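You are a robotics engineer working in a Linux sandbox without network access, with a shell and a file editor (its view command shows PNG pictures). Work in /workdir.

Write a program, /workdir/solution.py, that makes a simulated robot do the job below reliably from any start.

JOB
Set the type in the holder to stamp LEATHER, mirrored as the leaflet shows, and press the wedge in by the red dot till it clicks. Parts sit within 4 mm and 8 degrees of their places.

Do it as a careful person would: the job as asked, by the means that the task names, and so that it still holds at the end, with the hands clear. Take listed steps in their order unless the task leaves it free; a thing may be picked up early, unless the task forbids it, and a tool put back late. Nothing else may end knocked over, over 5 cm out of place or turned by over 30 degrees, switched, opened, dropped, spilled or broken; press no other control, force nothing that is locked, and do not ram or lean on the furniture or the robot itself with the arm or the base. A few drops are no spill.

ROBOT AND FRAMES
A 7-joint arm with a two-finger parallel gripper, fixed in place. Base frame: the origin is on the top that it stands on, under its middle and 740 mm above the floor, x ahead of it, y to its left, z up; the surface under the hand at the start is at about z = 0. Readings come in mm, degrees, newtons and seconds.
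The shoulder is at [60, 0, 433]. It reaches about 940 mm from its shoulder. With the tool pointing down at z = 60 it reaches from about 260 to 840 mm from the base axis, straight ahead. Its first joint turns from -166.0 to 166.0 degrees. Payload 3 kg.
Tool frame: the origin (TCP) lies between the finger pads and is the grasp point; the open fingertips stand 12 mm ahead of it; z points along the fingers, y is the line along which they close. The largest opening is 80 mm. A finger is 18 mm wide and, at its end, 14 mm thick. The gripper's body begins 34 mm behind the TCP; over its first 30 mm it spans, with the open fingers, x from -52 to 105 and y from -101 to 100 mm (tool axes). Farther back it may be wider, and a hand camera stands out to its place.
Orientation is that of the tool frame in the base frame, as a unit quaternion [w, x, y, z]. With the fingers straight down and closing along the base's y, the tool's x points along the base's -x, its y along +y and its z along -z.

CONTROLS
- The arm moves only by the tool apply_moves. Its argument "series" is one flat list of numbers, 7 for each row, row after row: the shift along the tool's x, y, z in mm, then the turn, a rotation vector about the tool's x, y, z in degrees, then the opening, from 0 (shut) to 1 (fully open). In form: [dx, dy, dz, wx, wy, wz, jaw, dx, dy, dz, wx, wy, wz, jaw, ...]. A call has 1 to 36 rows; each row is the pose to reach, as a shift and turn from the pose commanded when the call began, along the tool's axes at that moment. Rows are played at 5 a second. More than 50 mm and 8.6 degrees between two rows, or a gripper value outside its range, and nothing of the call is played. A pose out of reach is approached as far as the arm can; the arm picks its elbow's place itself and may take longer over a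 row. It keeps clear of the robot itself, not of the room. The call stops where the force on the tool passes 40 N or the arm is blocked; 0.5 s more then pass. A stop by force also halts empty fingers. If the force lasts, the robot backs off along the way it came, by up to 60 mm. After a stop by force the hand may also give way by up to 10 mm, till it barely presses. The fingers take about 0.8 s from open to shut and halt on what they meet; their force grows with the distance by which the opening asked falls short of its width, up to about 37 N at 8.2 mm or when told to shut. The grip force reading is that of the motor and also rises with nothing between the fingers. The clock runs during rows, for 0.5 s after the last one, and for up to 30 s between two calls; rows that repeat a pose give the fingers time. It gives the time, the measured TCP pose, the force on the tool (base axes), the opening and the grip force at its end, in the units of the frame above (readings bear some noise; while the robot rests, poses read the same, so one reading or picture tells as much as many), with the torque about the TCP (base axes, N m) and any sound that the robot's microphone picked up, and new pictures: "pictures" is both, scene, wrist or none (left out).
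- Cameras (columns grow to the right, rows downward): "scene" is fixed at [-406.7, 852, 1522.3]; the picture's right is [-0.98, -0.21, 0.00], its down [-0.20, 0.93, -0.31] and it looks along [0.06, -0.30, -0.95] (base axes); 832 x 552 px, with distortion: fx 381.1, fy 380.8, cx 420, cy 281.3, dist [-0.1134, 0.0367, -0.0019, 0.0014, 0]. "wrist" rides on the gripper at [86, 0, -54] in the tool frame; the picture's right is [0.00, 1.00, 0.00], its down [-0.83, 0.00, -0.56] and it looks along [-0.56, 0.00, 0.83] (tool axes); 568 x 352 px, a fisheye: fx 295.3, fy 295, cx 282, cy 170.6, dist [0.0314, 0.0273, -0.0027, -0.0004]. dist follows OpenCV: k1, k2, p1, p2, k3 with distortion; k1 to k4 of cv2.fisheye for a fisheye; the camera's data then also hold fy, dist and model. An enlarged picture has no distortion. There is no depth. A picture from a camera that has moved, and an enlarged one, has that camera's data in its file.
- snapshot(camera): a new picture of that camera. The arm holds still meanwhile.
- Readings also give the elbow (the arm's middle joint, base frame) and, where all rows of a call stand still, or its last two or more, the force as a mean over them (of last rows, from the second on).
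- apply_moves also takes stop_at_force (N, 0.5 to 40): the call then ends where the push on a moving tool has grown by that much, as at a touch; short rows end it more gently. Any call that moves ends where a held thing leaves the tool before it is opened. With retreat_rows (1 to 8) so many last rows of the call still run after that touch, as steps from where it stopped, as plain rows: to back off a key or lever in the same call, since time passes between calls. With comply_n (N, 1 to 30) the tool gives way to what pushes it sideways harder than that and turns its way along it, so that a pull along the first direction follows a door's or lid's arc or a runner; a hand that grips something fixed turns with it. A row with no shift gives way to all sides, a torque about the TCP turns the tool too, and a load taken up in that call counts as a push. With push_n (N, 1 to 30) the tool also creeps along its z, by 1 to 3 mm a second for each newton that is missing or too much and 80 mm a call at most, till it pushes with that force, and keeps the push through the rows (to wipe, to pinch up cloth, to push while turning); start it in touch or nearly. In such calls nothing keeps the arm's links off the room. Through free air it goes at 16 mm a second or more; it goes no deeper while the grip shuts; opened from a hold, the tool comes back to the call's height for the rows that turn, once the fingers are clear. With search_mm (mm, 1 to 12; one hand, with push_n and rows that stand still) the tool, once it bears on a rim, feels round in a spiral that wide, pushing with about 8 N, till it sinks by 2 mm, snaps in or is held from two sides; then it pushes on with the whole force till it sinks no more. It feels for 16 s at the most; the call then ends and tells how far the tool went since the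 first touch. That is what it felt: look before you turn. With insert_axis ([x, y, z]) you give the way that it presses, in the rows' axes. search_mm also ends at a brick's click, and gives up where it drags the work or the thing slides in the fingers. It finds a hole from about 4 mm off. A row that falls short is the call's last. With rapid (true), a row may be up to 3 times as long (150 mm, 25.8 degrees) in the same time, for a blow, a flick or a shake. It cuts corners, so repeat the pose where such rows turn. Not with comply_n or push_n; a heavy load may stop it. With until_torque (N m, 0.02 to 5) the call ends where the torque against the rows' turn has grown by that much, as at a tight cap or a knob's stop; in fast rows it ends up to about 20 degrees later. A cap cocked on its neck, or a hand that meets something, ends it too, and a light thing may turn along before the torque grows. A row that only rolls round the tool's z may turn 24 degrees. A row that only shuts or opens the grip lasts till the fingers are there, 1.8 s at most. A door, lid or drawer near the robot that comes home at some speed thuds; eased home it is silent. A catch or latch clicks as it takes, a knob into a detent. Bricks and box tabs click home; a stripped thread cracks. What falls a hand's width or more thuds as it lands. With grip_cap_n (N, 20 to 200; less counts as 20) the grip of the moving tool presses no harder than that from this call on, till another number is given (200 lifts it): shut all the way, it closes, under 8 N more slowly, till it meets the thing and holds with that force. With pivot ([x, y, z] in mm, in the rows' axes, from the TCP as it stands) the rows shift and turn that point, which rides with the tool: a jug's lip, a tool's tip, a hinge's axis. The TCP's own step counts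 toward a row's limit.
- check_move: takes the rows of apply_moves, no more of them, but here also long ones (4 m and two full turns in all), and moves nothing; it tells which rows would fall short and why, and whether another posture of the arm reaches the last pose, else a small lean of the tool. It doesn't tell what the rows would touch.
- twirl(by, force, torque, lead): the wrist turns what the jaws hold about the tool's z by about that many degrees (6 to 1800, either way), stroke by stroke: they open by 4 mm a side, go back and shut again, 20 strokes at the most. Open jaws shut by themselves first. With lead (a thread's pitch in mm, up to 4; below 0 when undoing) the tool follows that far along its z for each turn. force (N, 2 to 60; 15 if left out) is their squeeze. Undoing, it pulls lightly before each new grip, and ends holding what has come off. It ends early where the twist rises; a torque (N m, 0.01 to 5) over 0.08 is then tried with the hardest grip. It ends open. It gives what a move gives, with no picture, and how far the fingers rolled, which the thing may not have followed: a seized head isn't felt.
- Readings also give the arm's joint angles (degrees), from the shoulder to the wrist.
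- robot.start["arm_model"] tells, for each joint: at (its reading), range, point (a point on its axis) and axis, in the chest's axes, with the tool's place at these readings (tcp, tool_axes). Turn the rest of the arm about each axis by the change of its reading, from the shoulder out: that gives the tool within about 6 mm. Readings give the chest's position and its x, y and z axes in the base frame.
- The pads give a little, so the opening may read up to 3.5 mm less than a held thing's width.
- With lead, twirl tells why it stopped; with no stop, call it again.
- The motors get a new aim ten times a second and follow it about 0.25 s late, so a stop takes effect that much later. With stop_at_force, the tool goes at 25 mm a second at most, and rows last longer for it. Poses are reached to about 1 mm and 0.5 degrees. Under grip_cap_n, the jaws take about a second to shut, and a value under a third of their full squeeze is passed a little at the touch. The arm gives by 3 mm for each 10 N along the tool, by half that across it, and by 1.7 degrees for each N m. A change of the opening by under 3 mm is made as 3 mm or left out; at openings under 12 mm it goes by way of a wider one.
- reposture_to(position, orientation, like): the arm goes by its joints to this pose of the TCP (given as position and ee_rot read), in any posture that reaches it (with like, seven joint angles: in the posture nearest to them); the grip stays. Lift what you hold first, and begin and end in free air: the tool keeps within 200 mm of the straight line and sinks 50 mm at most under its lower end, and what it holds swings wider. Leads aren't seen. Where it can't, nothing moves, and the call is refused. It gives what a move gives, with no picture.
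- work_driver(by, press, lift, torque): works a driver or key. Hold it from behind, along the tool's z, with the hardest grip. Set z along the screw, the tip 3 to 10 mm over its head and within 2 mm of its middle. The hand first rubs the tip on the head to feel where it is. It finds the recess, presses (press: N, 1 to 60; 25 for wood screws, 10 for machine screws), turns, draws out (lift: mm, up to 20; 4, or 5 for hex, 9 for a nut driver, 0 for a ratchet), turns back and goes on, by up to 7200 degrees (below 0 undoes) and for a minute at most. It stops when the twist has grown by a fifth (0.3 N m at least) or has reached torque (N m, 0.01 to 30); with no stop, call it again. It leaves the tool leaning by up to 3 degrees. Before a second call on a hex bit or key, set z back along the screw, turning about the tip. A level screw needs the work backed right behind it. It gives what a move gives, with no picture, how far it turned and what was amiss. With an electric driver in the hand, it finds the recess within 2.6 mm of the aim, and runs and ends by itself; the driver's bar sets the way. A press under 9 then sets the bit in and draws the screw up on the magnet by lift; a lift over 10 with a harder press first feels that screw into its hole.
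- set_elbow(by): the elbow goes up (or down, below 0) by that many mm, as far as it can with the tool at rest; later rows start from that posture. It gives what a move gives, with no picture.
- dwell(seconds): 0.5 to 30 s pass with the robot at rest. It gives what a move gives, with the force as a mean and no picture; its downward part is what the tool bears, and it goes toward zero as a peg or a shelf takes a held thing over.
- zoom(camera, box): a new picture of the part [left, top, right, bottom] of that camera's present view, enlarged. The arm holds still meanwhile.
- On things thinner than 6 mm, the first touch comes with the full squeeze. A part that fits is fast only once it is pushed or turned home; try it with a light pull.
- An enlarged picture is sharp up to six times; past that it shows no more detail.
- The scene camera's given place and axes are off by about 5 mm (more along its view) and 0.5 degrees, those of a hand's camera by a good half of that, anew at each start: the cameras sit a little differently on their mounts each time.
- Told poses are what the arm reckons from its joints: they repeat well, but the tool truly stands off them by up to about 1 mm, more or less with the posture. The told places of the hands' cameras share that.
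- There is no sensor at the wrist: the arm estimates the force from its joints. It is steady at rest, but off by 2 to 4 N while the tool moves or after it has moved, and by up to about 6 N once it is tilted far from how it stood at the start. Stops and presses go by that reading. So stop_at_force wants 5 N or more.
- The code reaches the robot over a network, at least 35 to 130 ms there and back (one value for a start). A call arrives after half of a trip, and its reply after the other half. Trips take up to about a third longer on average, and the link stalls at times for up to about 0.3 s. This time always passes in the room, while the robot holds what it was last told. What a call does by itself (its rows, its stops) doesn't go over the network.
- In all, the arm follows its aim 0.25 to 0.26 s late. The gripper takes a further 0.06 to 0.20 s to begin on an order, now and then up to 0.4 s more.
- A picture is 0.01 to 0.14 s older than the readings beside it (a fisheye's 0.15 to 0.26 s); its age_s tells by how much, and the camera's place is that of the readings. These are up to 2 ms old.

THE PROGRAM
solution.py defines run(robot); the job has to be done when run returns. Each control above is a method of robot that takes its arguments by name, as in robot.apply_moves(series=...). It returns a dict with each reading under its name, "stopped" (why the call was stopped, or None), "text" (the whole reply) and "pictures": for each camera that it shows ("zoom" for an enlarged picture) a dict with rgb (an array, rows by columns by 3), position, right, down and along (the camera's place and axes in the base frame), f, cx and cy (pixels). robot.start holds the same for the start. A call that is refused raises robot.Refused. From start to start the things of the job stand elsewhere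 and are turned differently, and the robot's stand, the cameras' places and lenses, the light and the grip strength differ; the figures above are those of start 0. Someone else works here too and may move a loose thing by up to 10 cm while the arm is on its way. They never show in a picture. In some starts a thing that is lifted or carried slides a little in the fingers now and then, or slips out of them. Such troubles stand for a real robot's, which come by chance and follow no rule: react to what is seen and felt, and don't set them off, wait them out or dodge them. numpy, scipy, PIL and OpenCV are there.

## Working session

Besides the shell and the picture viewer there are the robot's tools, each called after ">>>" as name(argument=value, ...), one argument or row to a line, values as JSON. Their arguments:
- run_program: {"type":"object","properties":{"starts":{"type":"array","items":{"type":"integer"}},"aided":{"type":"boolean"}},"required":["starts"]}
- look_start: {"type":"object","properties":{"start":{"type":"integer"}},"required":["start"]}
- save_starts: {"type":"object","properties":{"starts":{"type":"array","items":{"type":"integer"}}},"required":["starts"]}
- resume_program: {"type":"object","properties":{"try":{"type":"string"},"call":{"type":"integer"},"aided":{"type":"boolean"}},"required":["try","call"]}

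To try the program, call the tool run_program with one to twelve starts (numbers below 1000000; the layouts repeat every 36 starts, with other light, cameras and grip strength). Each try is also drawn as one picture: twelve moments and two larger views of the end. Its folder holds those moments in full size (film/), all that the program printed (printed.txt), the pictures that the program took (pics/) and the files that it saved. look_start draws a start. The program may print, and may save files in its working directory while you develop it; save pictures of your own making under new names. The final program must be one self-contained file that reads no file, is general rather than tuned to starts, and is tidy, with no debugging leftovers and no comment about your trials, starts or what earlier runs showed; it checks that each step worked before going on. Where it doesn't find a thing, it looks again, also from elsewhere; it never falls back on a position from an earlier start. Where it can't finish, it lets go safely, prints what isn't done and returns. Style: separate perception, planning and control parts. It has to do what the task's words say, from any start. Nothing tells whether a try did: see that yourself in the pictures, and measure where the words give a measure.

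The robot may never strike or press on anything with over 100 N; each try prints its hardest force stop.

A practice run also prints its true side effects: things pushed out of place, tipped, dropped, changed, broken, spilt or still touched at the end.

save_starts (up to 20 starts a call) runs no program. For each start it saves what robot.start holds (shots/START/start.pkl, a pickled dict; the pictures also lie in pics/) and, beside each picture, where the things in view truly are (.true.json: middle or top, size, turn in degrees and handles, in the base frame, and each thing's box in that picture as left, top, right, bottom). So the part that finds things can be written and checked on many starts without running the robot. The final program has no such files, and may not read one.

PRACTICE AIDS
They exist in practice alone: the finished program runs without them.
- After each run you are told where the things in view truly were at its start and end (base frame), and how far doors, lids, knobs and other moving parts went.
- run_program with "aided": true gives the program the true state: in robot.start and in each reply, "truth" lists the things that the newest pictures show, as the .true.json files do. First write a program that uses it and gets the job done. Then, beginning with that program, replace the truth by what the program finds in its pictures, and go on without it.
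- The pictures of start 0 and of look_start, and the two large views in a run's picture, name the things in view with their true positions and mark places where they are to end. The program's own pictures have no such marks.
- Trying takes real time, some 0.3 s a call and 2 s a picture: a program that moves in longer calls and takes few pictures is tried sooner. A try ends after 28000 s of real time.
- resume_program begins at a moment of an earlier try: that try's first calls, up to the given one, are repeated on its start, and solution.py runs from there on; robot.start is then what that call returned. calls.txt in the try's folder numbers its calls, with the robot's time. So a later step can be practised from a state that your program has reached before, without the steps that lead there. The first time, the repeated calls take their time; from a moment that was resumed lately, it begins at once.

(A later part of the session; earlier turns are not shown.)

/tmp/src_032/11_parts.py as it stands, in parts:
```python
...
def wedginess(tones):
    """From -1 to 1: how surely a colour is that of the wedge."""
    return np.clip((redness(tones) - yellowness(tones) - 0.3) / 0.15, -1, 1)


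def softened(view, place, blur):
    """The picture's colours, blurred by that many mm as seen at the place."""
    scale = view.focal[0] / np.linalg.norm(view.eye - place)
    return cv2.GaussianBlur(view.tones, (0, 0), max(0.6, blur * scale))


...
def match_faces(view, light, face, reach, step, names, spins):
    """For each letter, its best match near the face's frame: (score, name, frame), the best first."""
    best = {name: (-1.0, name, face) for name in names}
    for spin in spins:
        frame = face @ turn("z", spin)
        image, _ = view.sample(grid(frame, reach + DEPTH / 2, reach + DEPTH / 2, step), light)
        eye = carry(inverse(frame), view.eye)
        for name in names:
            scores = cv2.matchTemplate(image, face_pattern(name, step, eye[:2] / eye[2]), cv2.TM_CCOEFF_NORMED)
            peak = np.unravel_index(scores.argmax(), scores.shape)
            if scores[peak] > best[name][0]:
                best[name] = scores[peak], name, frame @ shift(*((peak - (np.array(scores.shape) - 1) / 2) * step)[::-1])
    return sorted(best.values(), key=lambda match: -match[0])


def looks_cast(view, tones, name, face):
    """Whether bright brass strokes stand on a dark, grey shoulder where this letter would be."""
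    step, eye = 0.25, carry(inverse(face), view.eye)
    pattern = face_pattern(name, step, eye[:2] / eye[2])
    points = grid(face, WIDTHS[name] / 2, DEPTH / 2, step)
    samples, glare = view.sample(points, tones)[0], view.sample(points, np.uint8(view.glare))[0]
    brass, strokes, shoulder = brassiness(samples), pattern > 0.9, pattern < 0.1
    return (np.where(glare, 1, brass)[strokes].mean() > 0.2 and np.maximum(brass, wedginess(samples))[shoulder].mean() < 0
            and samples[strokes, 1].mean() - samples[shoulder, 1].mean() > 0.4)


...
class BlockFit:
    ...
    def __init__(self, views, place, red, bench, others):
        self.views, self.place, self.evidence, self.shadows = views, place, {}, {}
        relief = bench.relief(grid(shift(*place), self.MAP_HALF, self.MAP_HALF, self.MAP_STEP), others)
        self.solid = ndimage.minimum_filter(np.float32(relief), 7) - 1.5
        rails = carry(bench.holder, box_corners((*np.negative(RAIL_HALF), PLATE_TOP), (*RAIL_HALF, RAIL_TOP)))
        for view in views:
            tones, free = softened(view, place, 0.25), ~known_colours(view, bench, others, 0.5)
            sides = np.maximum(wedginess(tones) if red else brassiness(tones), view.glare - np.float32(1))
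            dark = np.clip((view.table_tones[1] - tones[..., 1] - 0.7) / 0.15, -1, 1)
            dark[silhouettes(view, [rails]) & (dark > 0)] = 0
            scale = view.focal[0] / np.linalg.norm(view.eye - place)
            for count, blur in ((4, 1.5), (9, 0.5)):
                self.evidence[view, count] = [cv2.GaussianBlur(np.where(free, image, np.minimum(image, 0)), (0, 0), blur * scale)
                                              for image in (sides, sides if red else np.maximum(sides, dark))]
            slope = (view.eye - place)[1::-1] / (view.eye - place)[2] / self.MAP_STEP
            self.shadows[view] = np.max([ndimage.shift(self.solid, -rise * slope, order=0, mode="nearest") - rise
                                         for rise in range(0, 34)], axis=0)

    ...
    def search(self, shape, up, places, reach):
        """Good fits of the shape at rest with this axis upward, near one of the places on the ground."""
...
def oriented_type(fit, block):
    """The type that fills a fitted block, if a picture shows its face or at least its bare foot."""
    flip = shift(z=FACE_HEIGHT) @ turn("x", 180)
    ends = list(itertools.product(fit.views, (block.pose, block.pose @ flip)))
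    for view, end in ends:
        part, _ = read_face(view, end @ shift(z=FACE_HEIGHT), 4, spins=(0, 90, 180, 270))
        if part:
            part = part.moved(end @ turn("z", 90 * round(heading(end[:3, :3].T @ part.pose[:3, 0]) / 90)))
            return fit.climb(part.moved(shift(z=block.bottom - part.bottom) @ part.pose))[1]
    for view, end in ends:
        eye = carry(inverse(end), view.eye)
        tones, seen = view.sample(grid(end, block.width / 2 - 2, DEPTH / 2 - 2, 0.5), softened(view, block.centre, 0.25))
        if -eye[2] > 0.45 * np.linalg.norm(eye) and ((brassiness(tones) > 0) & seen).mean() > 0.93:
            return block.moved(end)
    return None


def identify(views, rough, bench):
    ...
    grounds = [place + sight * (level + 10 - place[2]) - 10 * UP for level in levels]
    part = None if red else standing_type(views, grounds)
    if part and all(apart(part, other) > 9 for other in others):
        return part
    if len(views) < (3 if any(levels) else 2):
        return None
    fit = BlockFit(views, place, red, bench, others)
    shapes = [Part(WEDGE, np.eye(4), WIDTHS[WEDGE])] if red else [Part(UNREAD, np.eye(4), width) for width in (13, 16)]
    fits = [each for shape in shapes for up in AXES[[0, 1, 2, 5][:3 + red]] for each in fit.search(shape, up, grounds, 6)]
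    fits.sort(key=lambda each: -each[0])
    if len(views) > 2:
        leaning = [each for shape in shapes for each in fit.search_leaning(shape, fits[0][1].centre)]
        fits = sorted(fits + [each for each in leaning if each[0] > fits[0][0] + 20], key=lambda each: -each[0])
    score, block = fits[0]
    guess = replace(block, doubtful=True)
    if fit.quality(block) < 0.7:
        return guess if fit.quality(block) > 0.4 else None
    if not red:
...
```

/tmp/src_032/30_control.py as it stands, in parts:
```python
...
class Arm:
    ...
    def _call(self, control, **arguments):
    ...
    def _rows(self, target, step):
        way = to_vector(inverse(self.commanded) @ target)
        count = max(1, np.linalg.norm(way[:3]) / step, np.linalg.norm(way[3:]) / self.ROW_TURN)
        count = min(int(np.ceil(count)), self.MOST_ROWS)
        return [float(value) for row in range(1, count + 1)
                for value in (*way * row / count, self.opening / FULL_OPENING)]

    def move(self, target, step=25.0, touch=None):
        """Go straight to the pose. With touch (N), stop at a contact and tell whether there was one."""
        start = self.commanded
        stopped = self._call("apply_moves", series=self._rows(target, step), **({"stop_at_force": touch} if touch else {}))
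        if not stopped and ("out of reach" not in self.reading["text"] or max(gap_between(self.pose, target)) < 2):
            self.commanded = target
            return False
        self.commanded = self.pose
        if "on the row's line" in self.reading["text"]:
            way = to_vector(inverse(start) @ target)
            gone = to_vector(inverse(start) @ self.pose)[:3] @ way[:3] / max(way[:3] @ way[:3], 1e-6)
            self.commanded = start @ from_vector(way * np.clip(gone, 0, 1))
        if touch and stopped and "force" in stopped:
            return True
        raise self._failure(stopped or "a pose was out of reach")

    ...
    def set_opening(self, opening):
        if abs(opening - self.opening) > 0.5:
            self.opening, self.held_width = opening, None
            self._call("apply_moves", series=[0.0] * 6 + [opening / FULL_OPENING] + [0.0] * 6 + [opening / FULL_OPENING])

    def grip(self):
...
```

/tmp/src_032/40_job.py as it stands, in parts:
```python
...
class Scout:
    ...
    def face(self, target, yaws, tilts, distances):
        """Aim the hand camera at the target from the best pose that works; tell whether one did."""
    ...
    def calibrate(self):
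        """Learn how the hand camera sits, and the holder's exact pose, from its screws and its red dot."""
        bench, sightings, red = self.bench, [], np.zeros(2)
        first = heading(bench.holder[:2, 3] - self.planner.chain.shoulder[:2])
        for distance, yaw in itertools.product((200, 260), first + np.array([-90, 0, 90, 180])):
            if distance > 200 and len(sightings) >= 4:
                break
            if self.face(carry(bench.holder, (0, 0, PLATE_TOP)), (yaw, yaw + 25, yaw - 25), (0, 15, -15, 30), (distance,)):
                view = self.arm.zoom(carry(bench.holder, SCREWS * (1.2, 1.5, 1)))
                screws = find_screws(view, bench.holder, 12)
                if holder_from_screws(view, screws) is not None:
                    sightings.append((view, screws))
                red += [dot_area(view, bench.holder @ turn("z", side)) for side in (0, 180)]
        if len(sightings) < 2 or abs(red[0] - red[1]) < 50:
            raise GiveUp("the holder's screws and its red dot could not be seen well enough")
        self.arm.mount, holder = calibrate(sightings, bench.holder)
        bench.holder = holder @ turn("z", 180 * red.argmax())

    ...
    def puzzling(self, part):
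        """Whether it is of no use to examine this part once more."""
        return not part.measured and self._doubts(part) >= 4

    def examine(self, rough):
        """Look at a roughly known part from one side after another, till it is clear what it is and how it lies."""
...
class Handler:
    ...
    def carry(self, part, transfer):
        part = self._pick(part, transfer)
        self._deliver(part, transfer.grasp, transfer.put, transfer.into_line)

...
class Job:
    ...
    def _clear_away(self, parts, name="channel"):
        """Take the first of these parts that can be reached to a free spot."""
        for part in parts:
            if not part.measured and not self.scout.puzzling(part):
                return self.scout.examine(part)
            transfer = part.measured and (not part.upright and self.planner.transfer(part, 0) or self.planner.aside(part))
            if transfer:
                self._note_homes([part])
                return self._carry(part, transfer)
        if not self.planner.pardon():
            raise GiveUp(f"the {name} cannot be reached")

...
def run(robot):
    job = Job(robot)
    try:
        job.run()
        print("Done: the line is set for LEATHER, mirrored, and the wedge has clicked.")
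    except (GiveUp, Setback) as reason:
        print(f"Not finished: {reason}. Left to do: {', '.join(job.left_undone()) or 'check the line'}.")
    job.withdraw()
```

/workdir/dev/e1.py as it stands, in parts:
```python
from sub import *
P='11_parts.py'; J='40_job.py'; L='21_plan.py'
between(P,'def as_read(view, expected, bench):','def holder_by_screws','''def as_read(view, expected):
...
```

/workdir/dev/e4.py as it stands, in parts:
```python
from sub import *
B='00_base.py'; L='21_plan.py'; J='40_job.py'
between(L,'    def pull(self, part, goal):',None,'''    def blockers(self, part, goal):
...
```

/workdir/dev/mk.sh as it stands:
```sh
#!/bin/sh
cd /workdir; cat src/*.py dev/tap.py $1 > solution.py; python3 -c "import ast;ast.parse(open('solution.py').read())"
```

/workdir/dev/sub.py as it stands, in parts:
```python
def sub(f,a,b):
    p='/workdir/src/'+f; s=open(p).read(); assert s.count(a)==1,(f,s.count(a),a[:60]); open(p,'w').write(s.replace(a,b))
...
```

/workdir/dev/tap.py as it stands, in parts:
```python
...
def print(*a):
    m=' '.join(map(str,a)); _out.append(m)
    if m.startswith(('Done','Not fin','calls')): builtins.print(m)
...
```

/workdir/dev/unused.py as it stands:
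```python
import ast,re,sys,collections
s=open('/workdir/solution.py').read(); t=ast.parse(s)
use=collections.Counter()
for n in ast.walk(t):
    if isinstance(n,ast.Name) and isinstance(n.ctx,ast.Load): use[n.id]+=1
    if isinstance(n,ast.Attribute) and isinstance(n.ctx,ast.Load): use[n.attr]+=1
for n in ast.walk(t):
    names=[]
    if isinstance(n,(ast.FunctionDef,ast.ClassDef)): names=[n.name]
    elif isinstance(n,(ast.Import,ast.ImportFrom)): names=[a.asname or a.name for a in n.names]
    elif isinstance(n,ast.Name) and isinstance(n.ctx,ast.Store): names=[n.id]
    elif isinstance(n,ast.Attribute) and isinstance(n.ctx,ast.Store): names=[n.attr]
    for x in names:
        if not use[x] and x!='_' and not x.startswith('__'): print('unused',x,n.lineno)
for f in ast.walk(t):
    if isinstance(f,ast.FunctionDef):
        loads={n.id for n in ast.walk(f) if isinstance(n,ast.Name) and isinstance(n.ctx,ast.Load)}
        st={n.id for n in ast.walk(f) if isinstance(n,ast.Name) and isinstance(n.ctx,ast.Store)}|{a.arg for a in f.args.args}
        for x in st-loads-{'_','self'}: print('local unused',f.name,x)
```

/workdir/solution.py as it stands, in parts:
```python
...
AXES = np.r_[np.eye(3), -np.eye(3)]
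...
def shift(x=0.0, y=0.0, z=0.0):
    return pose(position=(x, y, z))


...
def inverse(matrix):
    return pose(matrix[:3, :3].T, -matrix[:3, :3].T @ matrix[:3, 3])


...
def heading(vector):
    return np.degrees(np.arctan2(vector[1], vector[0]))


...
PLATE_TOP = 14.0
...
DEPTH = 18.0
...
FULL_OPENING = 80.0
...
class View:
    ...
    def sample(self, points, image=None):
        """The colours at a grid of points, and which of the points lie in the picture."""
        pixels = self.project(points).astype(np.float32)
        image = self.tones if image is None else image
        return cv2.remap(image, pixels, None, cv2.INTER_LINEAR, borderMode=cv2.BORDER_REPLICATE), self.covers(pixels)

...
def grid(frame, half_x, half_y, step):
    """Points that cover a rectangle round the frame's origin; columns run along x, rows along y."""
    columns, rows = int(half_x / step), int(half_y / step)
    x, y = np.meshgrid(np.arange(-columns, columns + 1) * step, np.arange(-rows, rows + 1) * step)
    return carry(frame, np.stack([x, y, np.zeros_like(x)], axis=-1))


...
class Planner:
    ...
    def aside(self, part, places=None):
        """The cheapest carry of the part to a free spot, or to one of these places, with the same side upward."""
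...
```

```bash
cd /workdir/dev && python3 - <<'E'
from sub import *
sub('11_parts.py','''                best[name] = scores[peak], name, frame @ shift(*((peak - (np.array(scores.shape) - 1) / 2) * step)[::-1])
''','''                offset = (peak - (np.array(scores.shape) - 1) / 2) * step
                best[name] = scores[peak], name, frame @ shift(*offset[::-1])
''')
sub('11_parts.py','''    return (np.where(glare, 1, brass)[strokes].mean() > 0.2 and np.maximum(brass, wedginess(samples))[shoulder].mean() < 0
''','''    return (np.where(glare, 1, brass)[strokes].mean() > 0.2
            and np.maximum(brass, wedginess(samples))[shoulder].mean() < 0
''')
sub('11_parts.py','''            for count, blur in ((4, 1.5), (9, 0.5)):
                self.evidence[view, count] = [cv2.GaussianBlur(np.where(free, image, np.minimum(image, 0)), (0, 0), blur * scale)
                                              for image in (sides, sides if red else np.maximum(sides, dark))]
''','''            images = [np.where(free, image, np.minimum(image, 0))
                      for image in (sides, sides if red else np.maximum(sides, dark))]
            for count, blur in ((4, 1.5), (9, 0.5)):
                self.evidence[view, count] = [cv2.GaussianBlur(image, (0, 0), blur * scale) for image in images]
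''')
sub('11_parts.py','''        eye = carry(inverse(end), view.eye)
        tones, seen = view.sample(grid(end, block.width / 2 - 2, DEPTH / 2 - 2, 0.5), softened(view, block.centre, 0.25))
''','''        eye, foot = carry(inverse(end), view.eye), grid(end, block.width / 2 - 2, DEPTH / 2 - 2, 0.5)
        tones, seen = view.sample(foot, softened(view, block.centre, 0.25))
''')
sub('11_parts.py','''    fits = [each for shape in shapes for up in AXES[[0, 1, 2, 5][:3 + red]] for each in fit.search(shape, up, grounds, 6)]
''','''    ups = AXES[[0, 1, 2, 5]] if red else AXES[:3]
    fits = [each for shape in shapes for up in ups for each in fit.search(shape, up, grounds, 6)]
''')
sub('30_control.py','''        start = self.commanded
        stopped = self._call("apply_moves", series=self._rows(target, step), **({"stop_at_force": touch} if touch else {}))
''','''        start, guard = self.commanded, {"stop_at_force": touch} if touch else {}
        stopped = self._call("apply_moves", series=self._rows(target, step), **guard)
''')
sub('30_control.py','''            self._call("apply_moves", series=[0.0] * 6 + [opening / FULL_OPENING] + [0.0] * 6 + [opening / FULL_OPENING])
''','''            row = [0.0] * 6 + [opening / FULL_OPENING]
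            self._call("apply_moves", series=row + row)
''')
sub('40_job.py','''        first = heading(bench.holder[:2, 3] - self.planner.chain.shoulder[:2])
        for distance''','''        middle = carry(bench.holder, (0, 0, PLATE_TOP))
        first = heading(middle - self.planner.chain.shoulder)
        for distance''')
sub('40_job.py','''self.face(carry(bench.holder, (0, 0, PLATE_TOP)), (yaw, yaw + 25''','''self.face(middle, (yaw, yaw + 25''')
sub('40_job.py','''            if not part.measured and not self.scout.puzzling(part):
                return self.scout.examine(part)
            transfer = part.measured and (not part.upright and self.planner.transfer(part, 0) or self.planner.aside(part))
            if transfer:
''','''            if self.scout.puzzling(part):
                continue
            if not part.measured:
                return self.scout.examine(part)
            transfer = (not part.upright and self.planner.transfer(part, 0)) or self.planner.aside(part)
            if transfer:
''')
sub('40_job.py','''    except (GiveUp, Setback) as reason:
        print(f"Not finished''','''    except Exception as reason:  # whatever the cause, the hand still has to let go safely
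        print(f"Not finished''')
E
cd .. && cat src/*.py > solution.py && python3 dev/unused.py; awk 'length>120' solution.py; wc solution.py; python3 -c "
import importlib.util as u
s=u.spec_from_file_location('s','/workdir/solution.py'); m=u.module_from_spec(s); s.loader.exec_module(m); print('ok')"; rm -rf __pycache__; cp -r src /tmp/src_034
```

```text
  2107  12238 104781 solution.py
ok
```

>>> run_program(
  starts=[135,136,137,138,139,140,141,142,143,144,145,146],
)

```text
start 135: the program ran to its end; ended at 474 s after 314 calls; force stops 0; side effects: none; picture: runs/034_start135/film.png
truly, at the start (base frame, mm): letter l type middle [147.0, 297.0, 12.0], turned -63.0 degrees; letter e type middle [96.0, 305.0, 12.0], turned -143.0 degrees; letter a type middle [84.0, 718.0, 12.0], turned -45.0 degrees; letter t type middle [237.0, 386.0, 12.0], turned -2.0 degrees; letter h type middle [257.0, 673.0, 12.0], turned 26.0 degrees; letter e type middle [198.0, 670.0, 12.0], turned 20.0 degrees; letter r type middle [243.0, 199.0, 12.0], turned -61.0 degrees; locking wedge middle [49.0, 664.0, 8.0], turned -65.0 degrees; stamp leaflet middle [-147.0, 521.0, 133.0], turned 87.0 degrees; letter p type middle [105.0, 655.0, 12.0], turned 95.0 degrees
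truly, at the end (base frame, mm): letter l type middle [155.0, 528.0, 36.0], turned 90.0 degrees; letter e type middle [155.0, 455.0, 36.0], turned 90.0 degrees; letter a type middle [155.0, 500.0, 36.0], turned 90.0 degrees; letter t type middle [155.0, 485.0, 36.0], turned 90.0 degrees; letter h type middle [155.0, 470.0, 36.0], turned 90.0 degrees; letter e type middle [155.0, 515.0, 36.0], turned 90.0 degrees; letter r type middle [155.0, 441.0, 36.0], turned 90.0 degrees; locking wedge middle [155.0, 424.0, 35.0], turned 90.0 degrees; letter p type middle [105.0, 655.0, 12.0], turned 95.0 degrees; stamp leaflet middle [-147.0, 521.0, 133.0], turned 87.0 degrees; letter f type middle [175.0, 225.0, 12.0], turned 87.0 degrees; letter k type middle [175.0, 725.0, 12.0], turned 84.0 degrees
Done: the line is set for LEATHER, mirrored, and the wedge has clicked.

start 136: the program ran to its end; ended at 470 s after 299 calls; force stops 0; side effects: none; picture: runs/034_start136/film.png
truly, at the start (base frame, mm): letter l type middle [271.0, -157.0, 12.0], turned -135.0 degrees; letter a type middle [669.0, -35.0, 12.0], turned -38.0 degrees; letter t type middle [300.0, -231.0, 12.0], turned -65.0 degrees; letter h type middle [768.0, -337.0, 12.0], turned -52.0 degrees; letter e type middle [664.0, -314.0, 12.0], turned 99.0 degrees; locking wedge middle [819.0, -75.0, 8.0], turned -32.0 degrees; stamp leaflet middle [556.0, 138.0, 133.0], turned 1.0 degrees; letter p type middle [655.0, -105.0, 12.0], turned 5.0 degrees; letter k type middle [725.0, -175.0, 12.0], turned -6.0 degrees
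truly, at the end (base frame, mm): letter l type middle [528.0, -155.0, 36.0], turned 0.0 degrees; letter e type middle [455.0, -155.0, 36.0], turned 0.0 degrees; letter a type middle [500.0, -155.0, 36.0], turned 0.0 degrees; letter t type middle [485.0, -155.0, 36.0], turned 0.0 degrees; letter h type middle [470.0, -155.0, 36.0], turned 0.0 degrees; letter e type middle [515.0, -155.0, 36.0], turned 0.0 degrees; letter r type middle [441.0, -155.0, 36.0], turned 0.0 degrees; locking wedge middle [424.0, -155.0, 35.0], turned 0.0 degrees; letter p type middle [655.0, -105.0, 12.0], turned 5.0 degrees; stamp leaflet middle [556.0, 138.0, 133.0], turned 1.0 degrees; letter f type middle [225.0, -175.0, 12.0], turned -3.0 degrees; letter k type middle [725.0, -175.0, 12.0], turned -6.0 degrees
Done: the line is set for LEATHER, mirrored, and the wedge has clicked.

start 137: the program ran to its end; ended at 494 s after 333 calls; force stops 0; side effects: none; picture: runs/034_start137/film.png
truly, at the start (base frame, mm): letter l type middle [334.0, 72.0, 12.0], turned -66.0 degrees; letter e type middle [447.0, 26.0, 12.0], turned 41.0 degrees; letter a type middle [517.0, -320.0, 12.0], turned 109.0 degrees; letter t type middle [375.0, -215.0, 12.0], turned 110.0 degrees; letter h type middle [538.0, -468.0, 12.0], turned -6.0 degrees; letter e type middle [475.0, -232.0, 12.0], turned -65.0 degrees; letter r type middle [272.0, 68.0, 12.0], turned 144.0 degrees; locking wedge middle [718.0, -411.0, 8.0], turned -108.0 degrees; letter p type middle [672.0, -254.0, 12.0], turned -40.0 degrees; letter f type middle [318.0, 0.0, 12.0], turned -48.0 degrees; letter k type middle [672.0, -353.0, 12.0], turned -51.0 degrees
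truly, at the end (base frame, mm): letter l type middle [547.0, -200.0, 36.0], turned -45.0 degrees; letter e type middle [538.0, -191.0, 36.0], turned -45.0 degrees; letter a type middle [527.0, -180.0, 36.0], turned -45.0 degrees; letter t type middle [516.0, -169.0, 36.0], turned -45.0 degrees; letter h type middle [505.0, -159.0, 36.0], turned -45.0 degrees; letter e type middle [495.0, -148.0, 36.0], turned -45.0 degrees; letter r type middle [485.0, -138.0, 36.0], turned -45.0 degrees; locking wedge middle [473.0, -126.0, 35.0], turned -45.0 degrees; letter p type middle [672.0, -254.0, 12.0], turned -40.0 degrees; letter f type middle [318.0, 0.0, 12.0], turned -48.0 degrees; letter k type middle [672.0, -353.0, 12.0], turned -51.0 degrees; stamp leaflet middle [792.0, 0.0, 133.0], turned -43.0 degrees
Trying again: the T was not gripped as planned.
Trying again: the part slipped out of the fingers.
Done: the line is set for LEATHER, mirrored, and the wedge has clicked.

start 138: the program ran to its end; ended at 402 s after 274 calls; force stops 0; side effects: none; picture: runs/034_start138/film.png
truly, at the start (base frame, mm): letter l type middle [308.0, -283.0, 12.0], turned -162.0 degrees; letter e type middle [361.0, -341.0, 12.0], turned 174.0 degrees; letter a type middle [260.0, -633.0, 12.0], turned -8.0 degrees; letter t type middle [183.0, -244.0, 12.0], turned 12.0 degrees; letter h type middle [283.0, -700.0, 12.0], turned 26.0 degrees; letter e type middle [217.0, -626.0, 12.0], turned 43.0 degrees; letter r type middle [226.0, -100.0, 12.0], turned -22.0 degrees; locking wedge middle [175.0, -752.0, 8.0], turned -172.0 degrees; stamp leaflet middle [554.0, -481.0, 133.0], turned -91.0 degrees; letter f type middle [225.0, -225.0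, 12.0], turned -93.0 degrees
truly, at the end (base frame, mm): letter l type middle [245.0, -528.0, 36.0], turned -90.0 degrees; letter e type middle [245.0, -455.0, 36.0], turned -90.0 degrees; letter a type middle [245.0, -500.0, 36.0], turned -90.0 degrees; letter t type middle [245.0, -485.0, 36.0], turned -90.0 degrees; letter h type middle [245.0, -470.0, 36.0], turned 90.0 degrees; letter e type middle [245.0, -515.0, 36.0], turned -90.0 degrees; letter r type middle [245.0, -441.0, 36.0], turned -90.0 degrees; locking wedge middle [245.0, -424.0, 35.0], turned -90.0 degrees; letter p type middle [295.0, -655.0, 12.0], turned -85.0 degrees; stamp leaflet middle [554.0, -481.0, 133.0], turned -91.0 degrees; letter f type middle [225.0, -225.0, 12.0], turned -93.0 degrees; letter k type middle [225.0, -725.0, 12.0], turned -96.0 degrees
Trying again: the T has shifted in the fingers.
Done: the line is set for LEATHER, mirrored, and the wedge has clicked.

start 139: the program ran to its end; ended at 1023 s after 624 calls; force stops 1, the hardest at 40 N; side effects: none; picture: runs/034_start139/film.png
truly, at the start (base frame, mm): letter l type middle [276.0, -3.0, 12.0], turned -147.0 degrees; letter e type middle [517.0, 35.0, 12.0], turned 151.0 degrees; letter a type middle [703.0, 74.0, 12.0], turned -91.0 degrees; letter t type middle [418.0, -196.0, 12.0], turned 68.0 degrees; letter e type middle [676.0, -97.0, 12.0], turned -85.0 degrees; stamp leaflet middle [547.0, 208.0, 133.0], turned 1.0 degrees; letter p type middle [655.0, -5.0, 12.0], turned 5.0 degrees
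truly, at the end (base frame, mm): letter l type middle [528.0, -55.0, 36.0], turned 0.0 degrees; letter e type middle [515.0, -55.0, 36.0], turned 0.0 degrees; letter a type middle [500.0, -55.0, 36.0], turned 0.0 degrees; letter t type middle [485.0, -55.0, 36.0], turned 0.0 degrees; letter h type middle [470.0, -55.0, 36.0], turned -180.0 degrees; letter e type middle [455.0, -55.0, 36.0], turned 0.0 degrees; letter r type middle [441.0, -55.0, 36.0], turned 0.0 degrees; locking wedge middle [424.0, -55.0, 35.0], turned -180.0 degrees; letter p type middle [655.0, -5.0, 12.0], turned 5.0 degrees; stamp leaflet middle [547.0, 208.0, 133.0], turned 1.0 degrees; letter k type middle [725.0, -75.0, 12.0], turned -6.0 degrees; letter f type middle [225.0, -75.0, 12.0], turned -3.0 degrees
Trying again: the part slipped out of the fingers.
Trying again: the part slipped out of the fingers.
Trying again: the part slipped out of the fingers.
Trying again: the part slipped out of the fingers.
Trying again: the part slipped out of the fingers.
Trying again: the part slipped out of the fingers.
Trying again: the part slipped out of the fingers.
Trying again: the part slipped out of the fingers.
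Done: the line is set for LEATHER, mirrored, and the wedge has clicked.

start 140: the program ran to its end; ended at 523 s after 365 calls; force stops 0; side effects: none; picture: runs/034_start140/film.png
truly, at the start (base frame, mm): letter l type middle [181.0, 287.0, 12.0], turned 111.0 degrees; letter e type middle [114.0, 303.0, 12.0], turned -87.0 degrees; letter a type middle [126.0, 692.0, 12.0], turned -135.0 degrees; letter t type middle [266.0, 369.0, 12.0], turned -61.0 degrees; letter h type middle [272.0, 793.0, 12.0], turned 17.0 degrees; letter e type middle [303.0, 462.0, 12.0], turned 123.0 degrees; letter r type middle [247.0, 97.0, 12.0], turned -132.0 degrees; locking wedge middle [171.0, 625.0, 8.0], turned -104.0 degrees; letter f type middle [175.0, 225.0, 12.0], turned 87.0 degrees
truly, at the end (base frame, mm): letter l type middle [155.0, 528.0, 36.0], turned 90.0 degrees; letter e type middle [155.0, 455.0, 36.0], turned 90.0 degrees; letter a type middle [155.0, 500.0, 36.0], turned 90.0 degrees; letter t type middle [155.0, 485.0, 36.0], turned 90.0 degrees; letter h type middle [155.0, 470.0, 36.0], turned -90.0 degrees; letter e type middle [155.0, 515.0, 36.0], turned 90.0 degrees; letter r type middle [155.0, 441.0, 36.0], turned 90.0 degrees; locking wedge middle [155.0, 424.0, 35.0], turned 90.0 degrees; stamp leaflet middle [-71.0, 505.0, 133.0], turned 89.0 degrees; letter p type middle [105.0, 655.0, 12.0], turned 95.0 degrees; letter f type middle [175.0, 225.0, 12.0], turned 87.0 degrees; letter k type middle [175.0, 725.0, 12.0], turned 84.0 degrees
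Trying again: the part slipped out of the fingers.
Trying again: the part slipped out of the fingers.
Trying again: the part slipped out of the fingers.
Done: the line is set for LEATHER, mirrored, and the wedge has clicked.

start 141: the program ran to its end; ended at 586 s after 381 calls; force stops 0; side effects: none; picture: runs/034_start141/film.png
truly, at the start (base frame, mm): letter l type middle [377.0, 43.0, 12.0], turned -102.0 degrees; letter e type middle [532.0, 46.0, 12.0], turned -21.0 degrees; letter a type middle [697.0, -323.0, 12.0], turned -79.0 degrees; letter t type middle [303.0, -206.0, 12.0], turned -141.0 degrees; letter h type middle [701.0, -454.0, 12.0], turned 95.0 degrees; letter e type middle [636.0, -177.0, 12.0], turned -158.0 degrees; letter r type middle [257.0, 57.0, 12.0], turned -119.0 degrees; locking wedge middle [734.0, -286.0, 8.0], turned 139.0 degrees
truly, at the end (base frame, mm): letter l type middle [547.0, -200.0, 36.0], turned -45.0 degrees; letter e type middle [538.0, -191.0, 36.0], turned -45.0 degrees; letter a type middle [527.0, -180.0, 36.0], turned -45.0 degrees; letter t type middle [516.0, -170.0, 36.0], turned -45.0 degrees; letter h type middle [505.0, -159.0, 36.0], turned 135.0 degrees; letter e type middle [495.0, -149.0, 36.0], turned -45.0 degrees; letter r type middle [485.0, -139.0, 36.0], turned -45.0 degrees; locking wedge middle [473.0, -126.0, 35.0], turned -45.0 degrees; letter p type middle [672.0, -255.0, 12.0], turned -40.0 degrees; stamp leaflet middle [790.0, -60.0, 133.0], turned -58.0 degrees; letter f type middle [318.0, 0.0, 12.0], turned -48.0 degrees; letter k type middle [672.0, -354.0, 12.0], turned -51.0 degrees
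Trying again: the part slipped out of the fingers.
Trying again: the wedge has shifted in the fingers.
Done: the line is set for LEATHER, mirrored, and the wedge has clicked.

start 142: the program ran to its end; ended at 727 s after 440 calls; force stops 0; side effects: none; picture: runs/034_start142/film.png
truly, at the start (base frame, mm): letter l type middle [195.0, 266.0, 12.0], turned -110.0 degrees; letter e type middle [301.0, 258.0, 12.0], turned -2.0 degrees; letter a type middle [752.0, 307.0, 12.0], turned -130.0 degrees; letter t type middle [353.0, 100.0, 12.0], turned 22.0 degrees; letter h type middle [797.0, 180.0, 12.0], turned 173.0 degrees; letter e type middle [638.0, 149.0, 12.0], turned 12.0 degrees; letter r type middle [231.0, 152.0, 12.0], turned 150.0 degrees; locking wedge middle [808.0, 329.0, 8.0], turned 76.0 degrees; letter f type middle [225.0, 225.0, 12.0], turned -3.0 degrees; stamp leaflet middle [534.0, 497.0, 133.0], turned -2.0 degrees
truly, at the end (base frame, mm): letter l type middle [528.0, 245.0, 36.0], turned 0.0 degrees; letter e type middle [515.0, 245.0, 36.0], turned 0.0 degrees; letter a type middle [500.0, 245.0, 36.0], turned 0.0 degrees; letter t type middle [485.0, 245.0, 36.0], turned 0.0 degrees; letter h type middle [470.0, 245.0, 36.0], turned -180.0 degrees; letter e type middle [455.0, 245.0, 36.0], turned 0.0 degrees; letter r type middle [441.0, 245.0, 36.0], turned 0.0 degrees; locking wedge middle [424.0, 245.0, 35.0], turned -180.0 degrees; letter p type middle [655.0, 295.0, 12.0], turned 5.0 degrees; stamp leaflet middle [534.0, 497.0, 133.0], turned -2.0 degrees; letter k type middle [725.0, 225.0, 12.0], turned -6.0 degrees; letter f type middle [225.0, 225.0, 12.0], turned -3.0 degrees
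Trying again: the part slipped out of the fingers.
Trying again: the way to the unread type is no longer free.
Trying again: the part slipped out of the fingers.
Trying again: the part slipped out of the fingers.
Done: the line is set for LEATHER, mirrored, and the wedge has clicked.

start 143: the program ran to its end; ended at 459 s after 293 calls; force stops 0; side effects: none; picture: runs/034_start143/film.png
truly, at the start (base frame, mm): letter l type middle [266.0, -10.0, 12.0], turned -42.0 degrees; letter e type middle [353.0, -79.0, 12.0], turned 12.0 degrees; letter a type middle [723.0, -171.0, 12.0], turned -126.0 degrees; letter t type middle [367.0, -238.0, 12.0], turned 122.0 degrees; letter h type middle [580.0, -431.0, 12.0], turned 103.0 degrees; letter e type middle [622.0, -323.0, 12.0], turned -105.0 degrees; letter r type middle [262.0, 157.0, 12.0], turned -158.0 degrees; locking wedge middle [679.0, -430.0, 8.0], turned -133.0 degrees; letter p type middle [672.0, -254.0, 12.0], turned -40.0 degrees; letter f type middle [318.0, 0.0, 12.0], turned -48.0 degrees; letter k type middle [672.0, -353.0, 12.0], turned -51.0 degrees
truly, at the end (base frame, mm): letter l type middle [547.0, -200.0, 36.0], turned -45.0 degrees; letter e type middle [495.0, -149.0, 36.0], turned -45.0 degrees; letter a type middle [527.0, -180.0, 36.0], turned -45.0 degrees; letter t type middle [516.0, -169.0, 36.0], turned -45.0 degrees; letter h type middle [505.0, -159.0, 36.0], turned 135.0 degrees; letter e type middle [538.0, -191.0, 36.0], turned -45.0 degrees; letter r type middle [485.0, -138.0, 36.0], turned -45.0 degrees; locking wedge middle [473.0, -126.0, 35.0], turned -45.0 degrees; letter p type middle [672.0, -254.0, 12.0], turned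 -40.0 degrees; stamp leaflet middle [732.0, 46.0, 133.0], turned -47.0 degrees; letter f type middle [318.0, 0.0, 12.0], turned -48.0 degrees; letter k type middle [672.0, -353.0, 12.0], turned -51.0 degrees
Done: the line is set for LEATHER, mirrored, and the wedge has clicked.

start 144: the program ran to its end; ended at 468 s after 322 calls; force stops 1, the hardest at 40 N; side effects: none; picture: runs/034_start144/film.png
truly, at the start (base frame, mm): letter l type middle [279.0, 298.0, 12.0], turned 44.0 degrees; letter e type middle [190.0, 269.0, 12.0], turned -145.0 degrees; letter a type middle [296.0, -210.0, 12.0], turned -144.0 degrees; letter t type middle [236.0, 170.0, 12.0], turned -124.0 degrees; letter e type middle [364.0, -141.0, 12.0], turned 171.0 degrees; letter r type middle [129.0, 343.0, 12.0], turned 13.0 degrees; locking wedge middle [246.0, -265.0, 8.0], turned 30.0 degrees; stamp leaflet middle [481.0, 102.0, 133.0], turned -95.0 degrees; letter p type middle [295.0, -155.0, 12.0], turned -85.0 degrees; letter k type middle [225.0, -225.0, 12.0], turned -96.0 degrees
truly, at the end (base frame, mm): letter l type middle [245.0, -28.0, 36.0], turned -90.0 degrees; letter e type middle [245.0, 45.0, 36.0], turned -90.0 degrees; letter a type middle [245.0, 0.0, 36.0], turned -90.0 degrees; letter t type middle [245.0, 15.0, 36.0], turned -90.0 degrees; letter h type middle [245.0, 30.0, 36.0], turned -90.0 degrees; letter e type middle [245.0, -15.0, 36.0], turned -90.0 degrees; letter r type middle [245.0, 59.0, 36.0], turned -90.0 degrees; locking wedge middle [245.0, 76.0, 35.0], turned 89.0 degrees; stamp leaflet middle [479.0, 102.0, 133.0], turned -95.0 degrees; letter p type middle [295.0, -155.0, 12.0], turned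 -85.0 degrees; letter f type middle [225.0, 275.0, 12.0], turned -93.0 degrees; letter k type middle [225.0, -225.0, 12.0], turned -96.0 degrees
Done: the line is set for LEATHER, mirrored, and the wedge has clicked.

start 145: the program ran to its end; ended at 789 s after 541 calls; force stops 0; side effects: none; picture: runs/034_start145/film.png
truly, at the start (base frame, mm): letter l type middle [371.0, 31.0, 12.0], turned 150.0 degrees; letter e type middle [391.0, 93.0, 12.0], turned -172.0 degrees; letter a type middle [623.0, -128.0, 12.0], turned 130.0 degrees; letter t type middle [290.0, -22.0, 12.0], turned -12.0 degrees; letter h type middle [697.0, -441.0, 12.0], turned -80.0 degrees; letter e type middle [570.0, -225.0, 12.0], turned -31.0 degrees; letter r type middle [290.0, 119.0, 12.0], turned -13.0 degrees; locking wedge middle [680.0, -236.0, 8.0], turned -73.0 degrees; stamp leaflet middle [570.0, 136.0, 133.0], turned -46.0 degrees; letter f type middle [247.0, 71.0, 12.0], turned -48.0 degrees
truly, at the end (base frame, mm): letter l type middle [476.0, -130.0, 36.0], turned -45.0 degrees; letter e type middle [424.0, -78.0, 36.0], turned -45.0 degrees; letter a type middle [456.0, -110.0, 36.0], turned -45.0 degrees; letter t type middle [445.0, -99.0, 36.0], turned -45.0 degrees; letter h type middle [435.0, -88.0, 36.0], turned -45.0 degrees; letter e type middle [467.0, -120.0, 36.0], turned -45.0 degrees; letter r type middle [414.0, -68.0, 36.0], turned -45.0 degrees; locking wedge middle [402.0, -56.0, 35.0], turned -45.0 degrees; letter p type middle [601.0, -184.0, 12.0], turned -40.0 degrees; stamp leaflet middle [570.0, 136.0, 133.0], turned -46.0 degrees; letter k type middle [601.0, -283.0, 12.0], turned -51.0 degrees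; letter f type middle [247.0, 71.0, 12.0], turned -48.0 degrees
Trying again: the L is no longer where it was.
Trying again: the part slipped out of the fingers.
Trying again: the part slipped out of the fingers.
Trying again: the part slipped out of the fingers.
Trying again: the part slipped out of the fingers.
Trying again: the way to the E is no longer free.
Trying again: the part slipped out of the fingers.
Trying again: the part slipped out of the fingers.
Done: the line is set for LEATHER, mirrored, and the wedge has clicked.

start 146: the program ran to its end; ended at 462 s after 312 calls; force stops 0; side effects: none; picture: runs/034_start146/film.png
truly, at the start (base frame, mm): letter l type middle [138.0, -195.0, 12.0], turned 138.0 degrees; letter e type middle [307.0, -127.0, 12.0], turned -8.0 degrees; letter a type middle [617.0, -225.0, 12.0], turned -92.0 degrees; letter t type middle [339.0, -301.0, 12.0], turned 50.0 degrees; letter h type middle [641.0, -118.0, 12.0], turned 122.0 degrees; letter e type middle [577.0, -196.0, 12.0], turned 29.0 degrees; letter r type middle [166.0, -274.0, 12.0], turned 143.0 degrees; locking wedge middle [667.0, -19.0, 8.0], turned -145.0 degrees; letter p type middle [605.0, -155.0, 12.0], turned 5.0 degrees; stamp leaflet middle [391.0, 71.0, 133.0], turned 3.0 degrees; letter f type middle [175.0, -225.0, 12.0], turned -3.0 degrees; letter k type middle [675.0, -225.0, 12.0], turned -6.0 degrees
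truly, at the end (base frame, mm): letter l type middle [478.0, -205.0, 36.0], turned 0.0 degrees; letter e type middle [465.0, -205.0, 36.0], turned 0.0 degrees; letter a type middle [450.0, -205.0, 36.0], turned 0.0 degrees; letter t type middle [435.0, -205.0, 36.0], turned 0.0 degrees; letter h type middle [420.0, -205.0, 36.0], turned 180.0 degrees; letter e type middle [405.0, -205.0, 36.0], turned 0.0 degrees; letter r type middle [391.0, -205.0, 36.0], turned 0.0 degrees; locking wedge middle [374.0, -205.0, 35.0], turned 0.0 degrees; letter p type middle [605.0, -155.0, 12.0], turned 5.0 degrees; stamp leaflet middle [391.0, 71.0, 133.0], turned 3.0 degrees; letter k type middle [675.0, -225.0, 12.0], turned -6.0 degrees; letter f type middle [175.0, -225.0, 12.0], turned -3.0 degrees
Done: the line is set for LEATHER, mirrored, and the wedge has clicked.
```

```bash
cd /workdir && ls runs/034_start144 runs/034_start144/film; head -c 1500 runs/034_start144/calls.txt; echo; tail -30 runs/034_start144/calls.txt | cut -c1-200
```

```text
runs/034_start144:
calls.txt
film
film.png
pics
printed.txt
solution.py

runs/034_start144/film:
00_0s.png
01_27s.png
02_56s.png
03_79s.png
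04_101s.png
05_132s.png
06_156s.png
07_194s.png
08_243s.png
09_304s.png
10_379s.png
11_468s.png
1 3.2 s zoom
2 3.4 s zoom
3 3.5 s zoom
4 5.0 s apply_moves
5 7.8 s reposture_to
6 8.8 s dwell
7 8.8 s snapshot
8 10.5 s zoom
9 12.9 s reposture_to
10 13.9 s dwell
11 14.0 s snapshot
12 15.7 s zoom
13 20.6 s reposture_to
14 21.7 s dwell
15 21.7 s snapshot
16 24.9 s reposture_to
17 27.2 s reposture_to
18 28.2 s reposture_to
19 29.3 s dwell
20 29.3 s zoom
21 31.8 s reposture_to
22 34.0 s reposture_to
23 35.0 s dwell
24 35.1 s zoom
25 38.3 s reposture_to
26 41.3 s reposture_to
27 42.4 s dwell
28 42.4 s zoom
29 49.7 s reposture_to
30 50.8 s dwell
31 50.8 s zoom
32 54.6 s reposture_to
33 55.6 s dwell
34 55.6 s snapshot
35 55.7 s zoom
36 55.9 s zoom
37 56.3 s zoom
38 56.5 s zoom
39 56.8 s zoom
40 57.0 s zoom
41 59.3 s reposture_to
42 60.6 s reposture_to
43 61.6 s reposture_to
44 62.6 s apply_moves
45 63.7 s dwell
46 63.7 s snapshot
47 63.8 s zoom
48 64.0 s zoom
49 64.2 s zoom
50 64.4 s zoom
51 67.7 s reposture_to
52 71.4 s reposture_to
53 72.5 s dwell
54 72.5 s snapshot
55 72.6 s zoom
56 72.8 s zoom
57 74.3 s apply_moves
58 76.6 s reposture_to
59 79.0 s reposture_to
60 80.0 s dwell
61 80.1 s snapshot
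62 80.1 s zoom
63 81.0 s apply_moves
64 84.1 s apply_moves
65 85.3 s apply_moves
66 86.8 s apply_moves
67 89.3 s reposture_to
68 90.9 s reposture_to
69 92.0 s dwell
70 92.0 s zoom
71 92.9 s apply_moves
72 94.4 s apply_moves
73 97.2 s apply_moves
74 97.9 s apply_moves
75 100.6 s apply_moves
76 101.7 s apply_moves
77 103.0 s apply_moves
78 104.1 s dwell
79 104.1 s zoom
80 107.8 s apply_mo
289 412.4 s zoom
290 417.8 s apply_moves
291 422.1 s reposture_to
292 423.1 s dwell
293 423.2 s snapshot
294 423.2 s zoom
295 424.1 s apply_moves
296 427.2 s apply_moves
297 428.4 s apply_moves
298 429.9 s apply_moves
299 434.2 s reposture_to
300 437.1 s reposture_to
301 438.1 s dwell
302 438.2 s zoom
303 439.0 s apply_moves
304 440.6 s apply_moves
305 443.5 s apply_moves
306 444.8 s apply_moves
307 446.2 s apply_moves
308 447.3 s dwell
309 447.3 s zoom
310 448.6 s apply_moves
311 454.3 s reposture_to
312 456.1 s apply_moves
313 459.9 s apply_moves
314 460.9 s apply_moves
315 463.9 s reposture_to
316 467.1 s reposture_to
317 468.1 s dwell
318 468.1 s zoom
```

View /workdir/runs/034_start144/film.png

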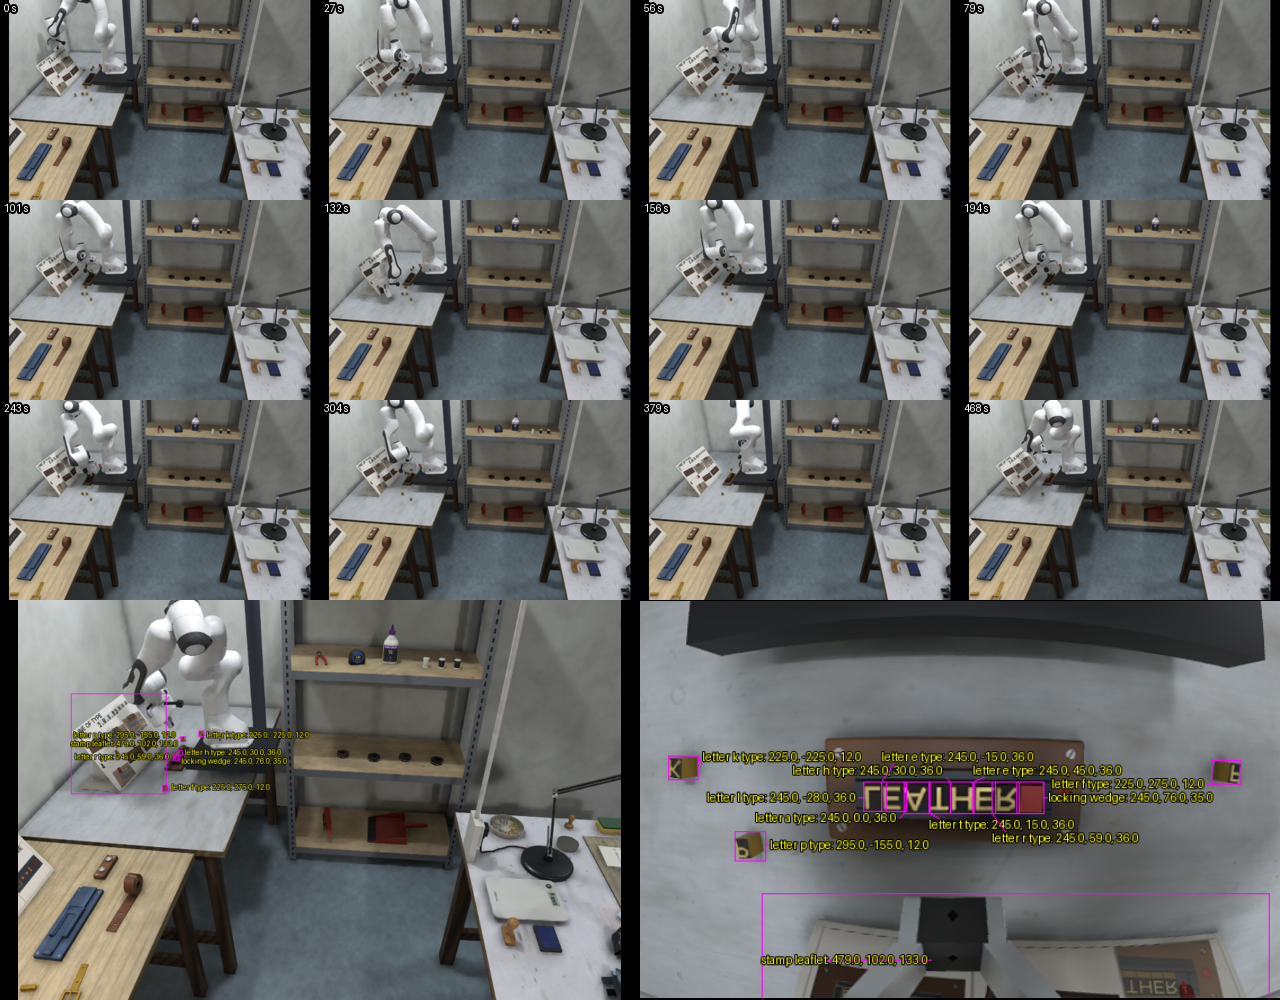

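```bash
cd /workdir && cp solution.py /tmp/final_034.py && dev/mk.sh && echo ok
```

```text
ok
```

>>> run_program(
  starts=[144],
  aided=true,
)

```text
start 144: the program ran to its end; ended at 487 s after 327 calls; force stops 1, the hardest at 40 N; side effects: none; picture: runs/035_start144/film.png
truly, at the start (base frame, mm): letter l type middle [279.0, 298.0, 12.0], turned 44.0 degrees; letter e type middle [190.0, 269.0, 12.0], turned -145.0 degrees; letter a type middle [296.0, -210.0, 12.0], turned -144.0 degrees; letter t type middle [236.0, 170.0, 12.0], turned -124.0 degrees; letter e type middle [364.0, -141.0, 12.0], turned 171.0 degrees; letter r type middle [129.0, 343.0, 12.0], turned 13.0 degrees; locking wedge middle [246.0, -265.0, 8.0], turned 30.0 degrees; stamp leaflet middle [481.0, 102.0, 133.0], turned -95.0 degrees; letter p type middle [295.0, -155.0, 12.0], turned -85.0 degrees; letter k type middle [225.0, -225.0, 12.0], turned -96.0 degrees
truly, at the end (base frame, mm): letter l type middle [245.0, -28.0, 36.0], turned -90.0 degrees; letter e type middle [245.0, 45.0, 36.0], turned -90.0 degrees; letter a type middle [245.0, 0.0, 36.0], turned -90.0 degrees; letter t type middle [245.0, 15.0, 36.0], turned -90.0 degrees; letter h type middle [245.0, 30.0, 36.0], turned -90.0 degrees; letter e type middle [245.0, -15.0, 36.0], turned -90.0 degrees; letter r type middle [245.0, 59.0, 36.0], turned -90.0 degrees; locking wedge middle [245.0, 76.0, 35.0], turned 90.0 degrees; stamp leaflet middle [479.0, 102.0, 133.0], turned -95.0 degrees; letter p type middle [295.0, -155.0, 12.0], turned -85.0 degrees; letter f type middle [225.0, 275.0, 12.0], turned -93.0 degrees; letter k type middle [225.0, -225.0, 12.0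], turned -96.0 degrees
Done: the line is set for LEATHER, mirrored, and the wedge has clicked.
calls 327 pics 80 t 487.4 cpu 45 setbacks 1 slips 0 refusals 4
```

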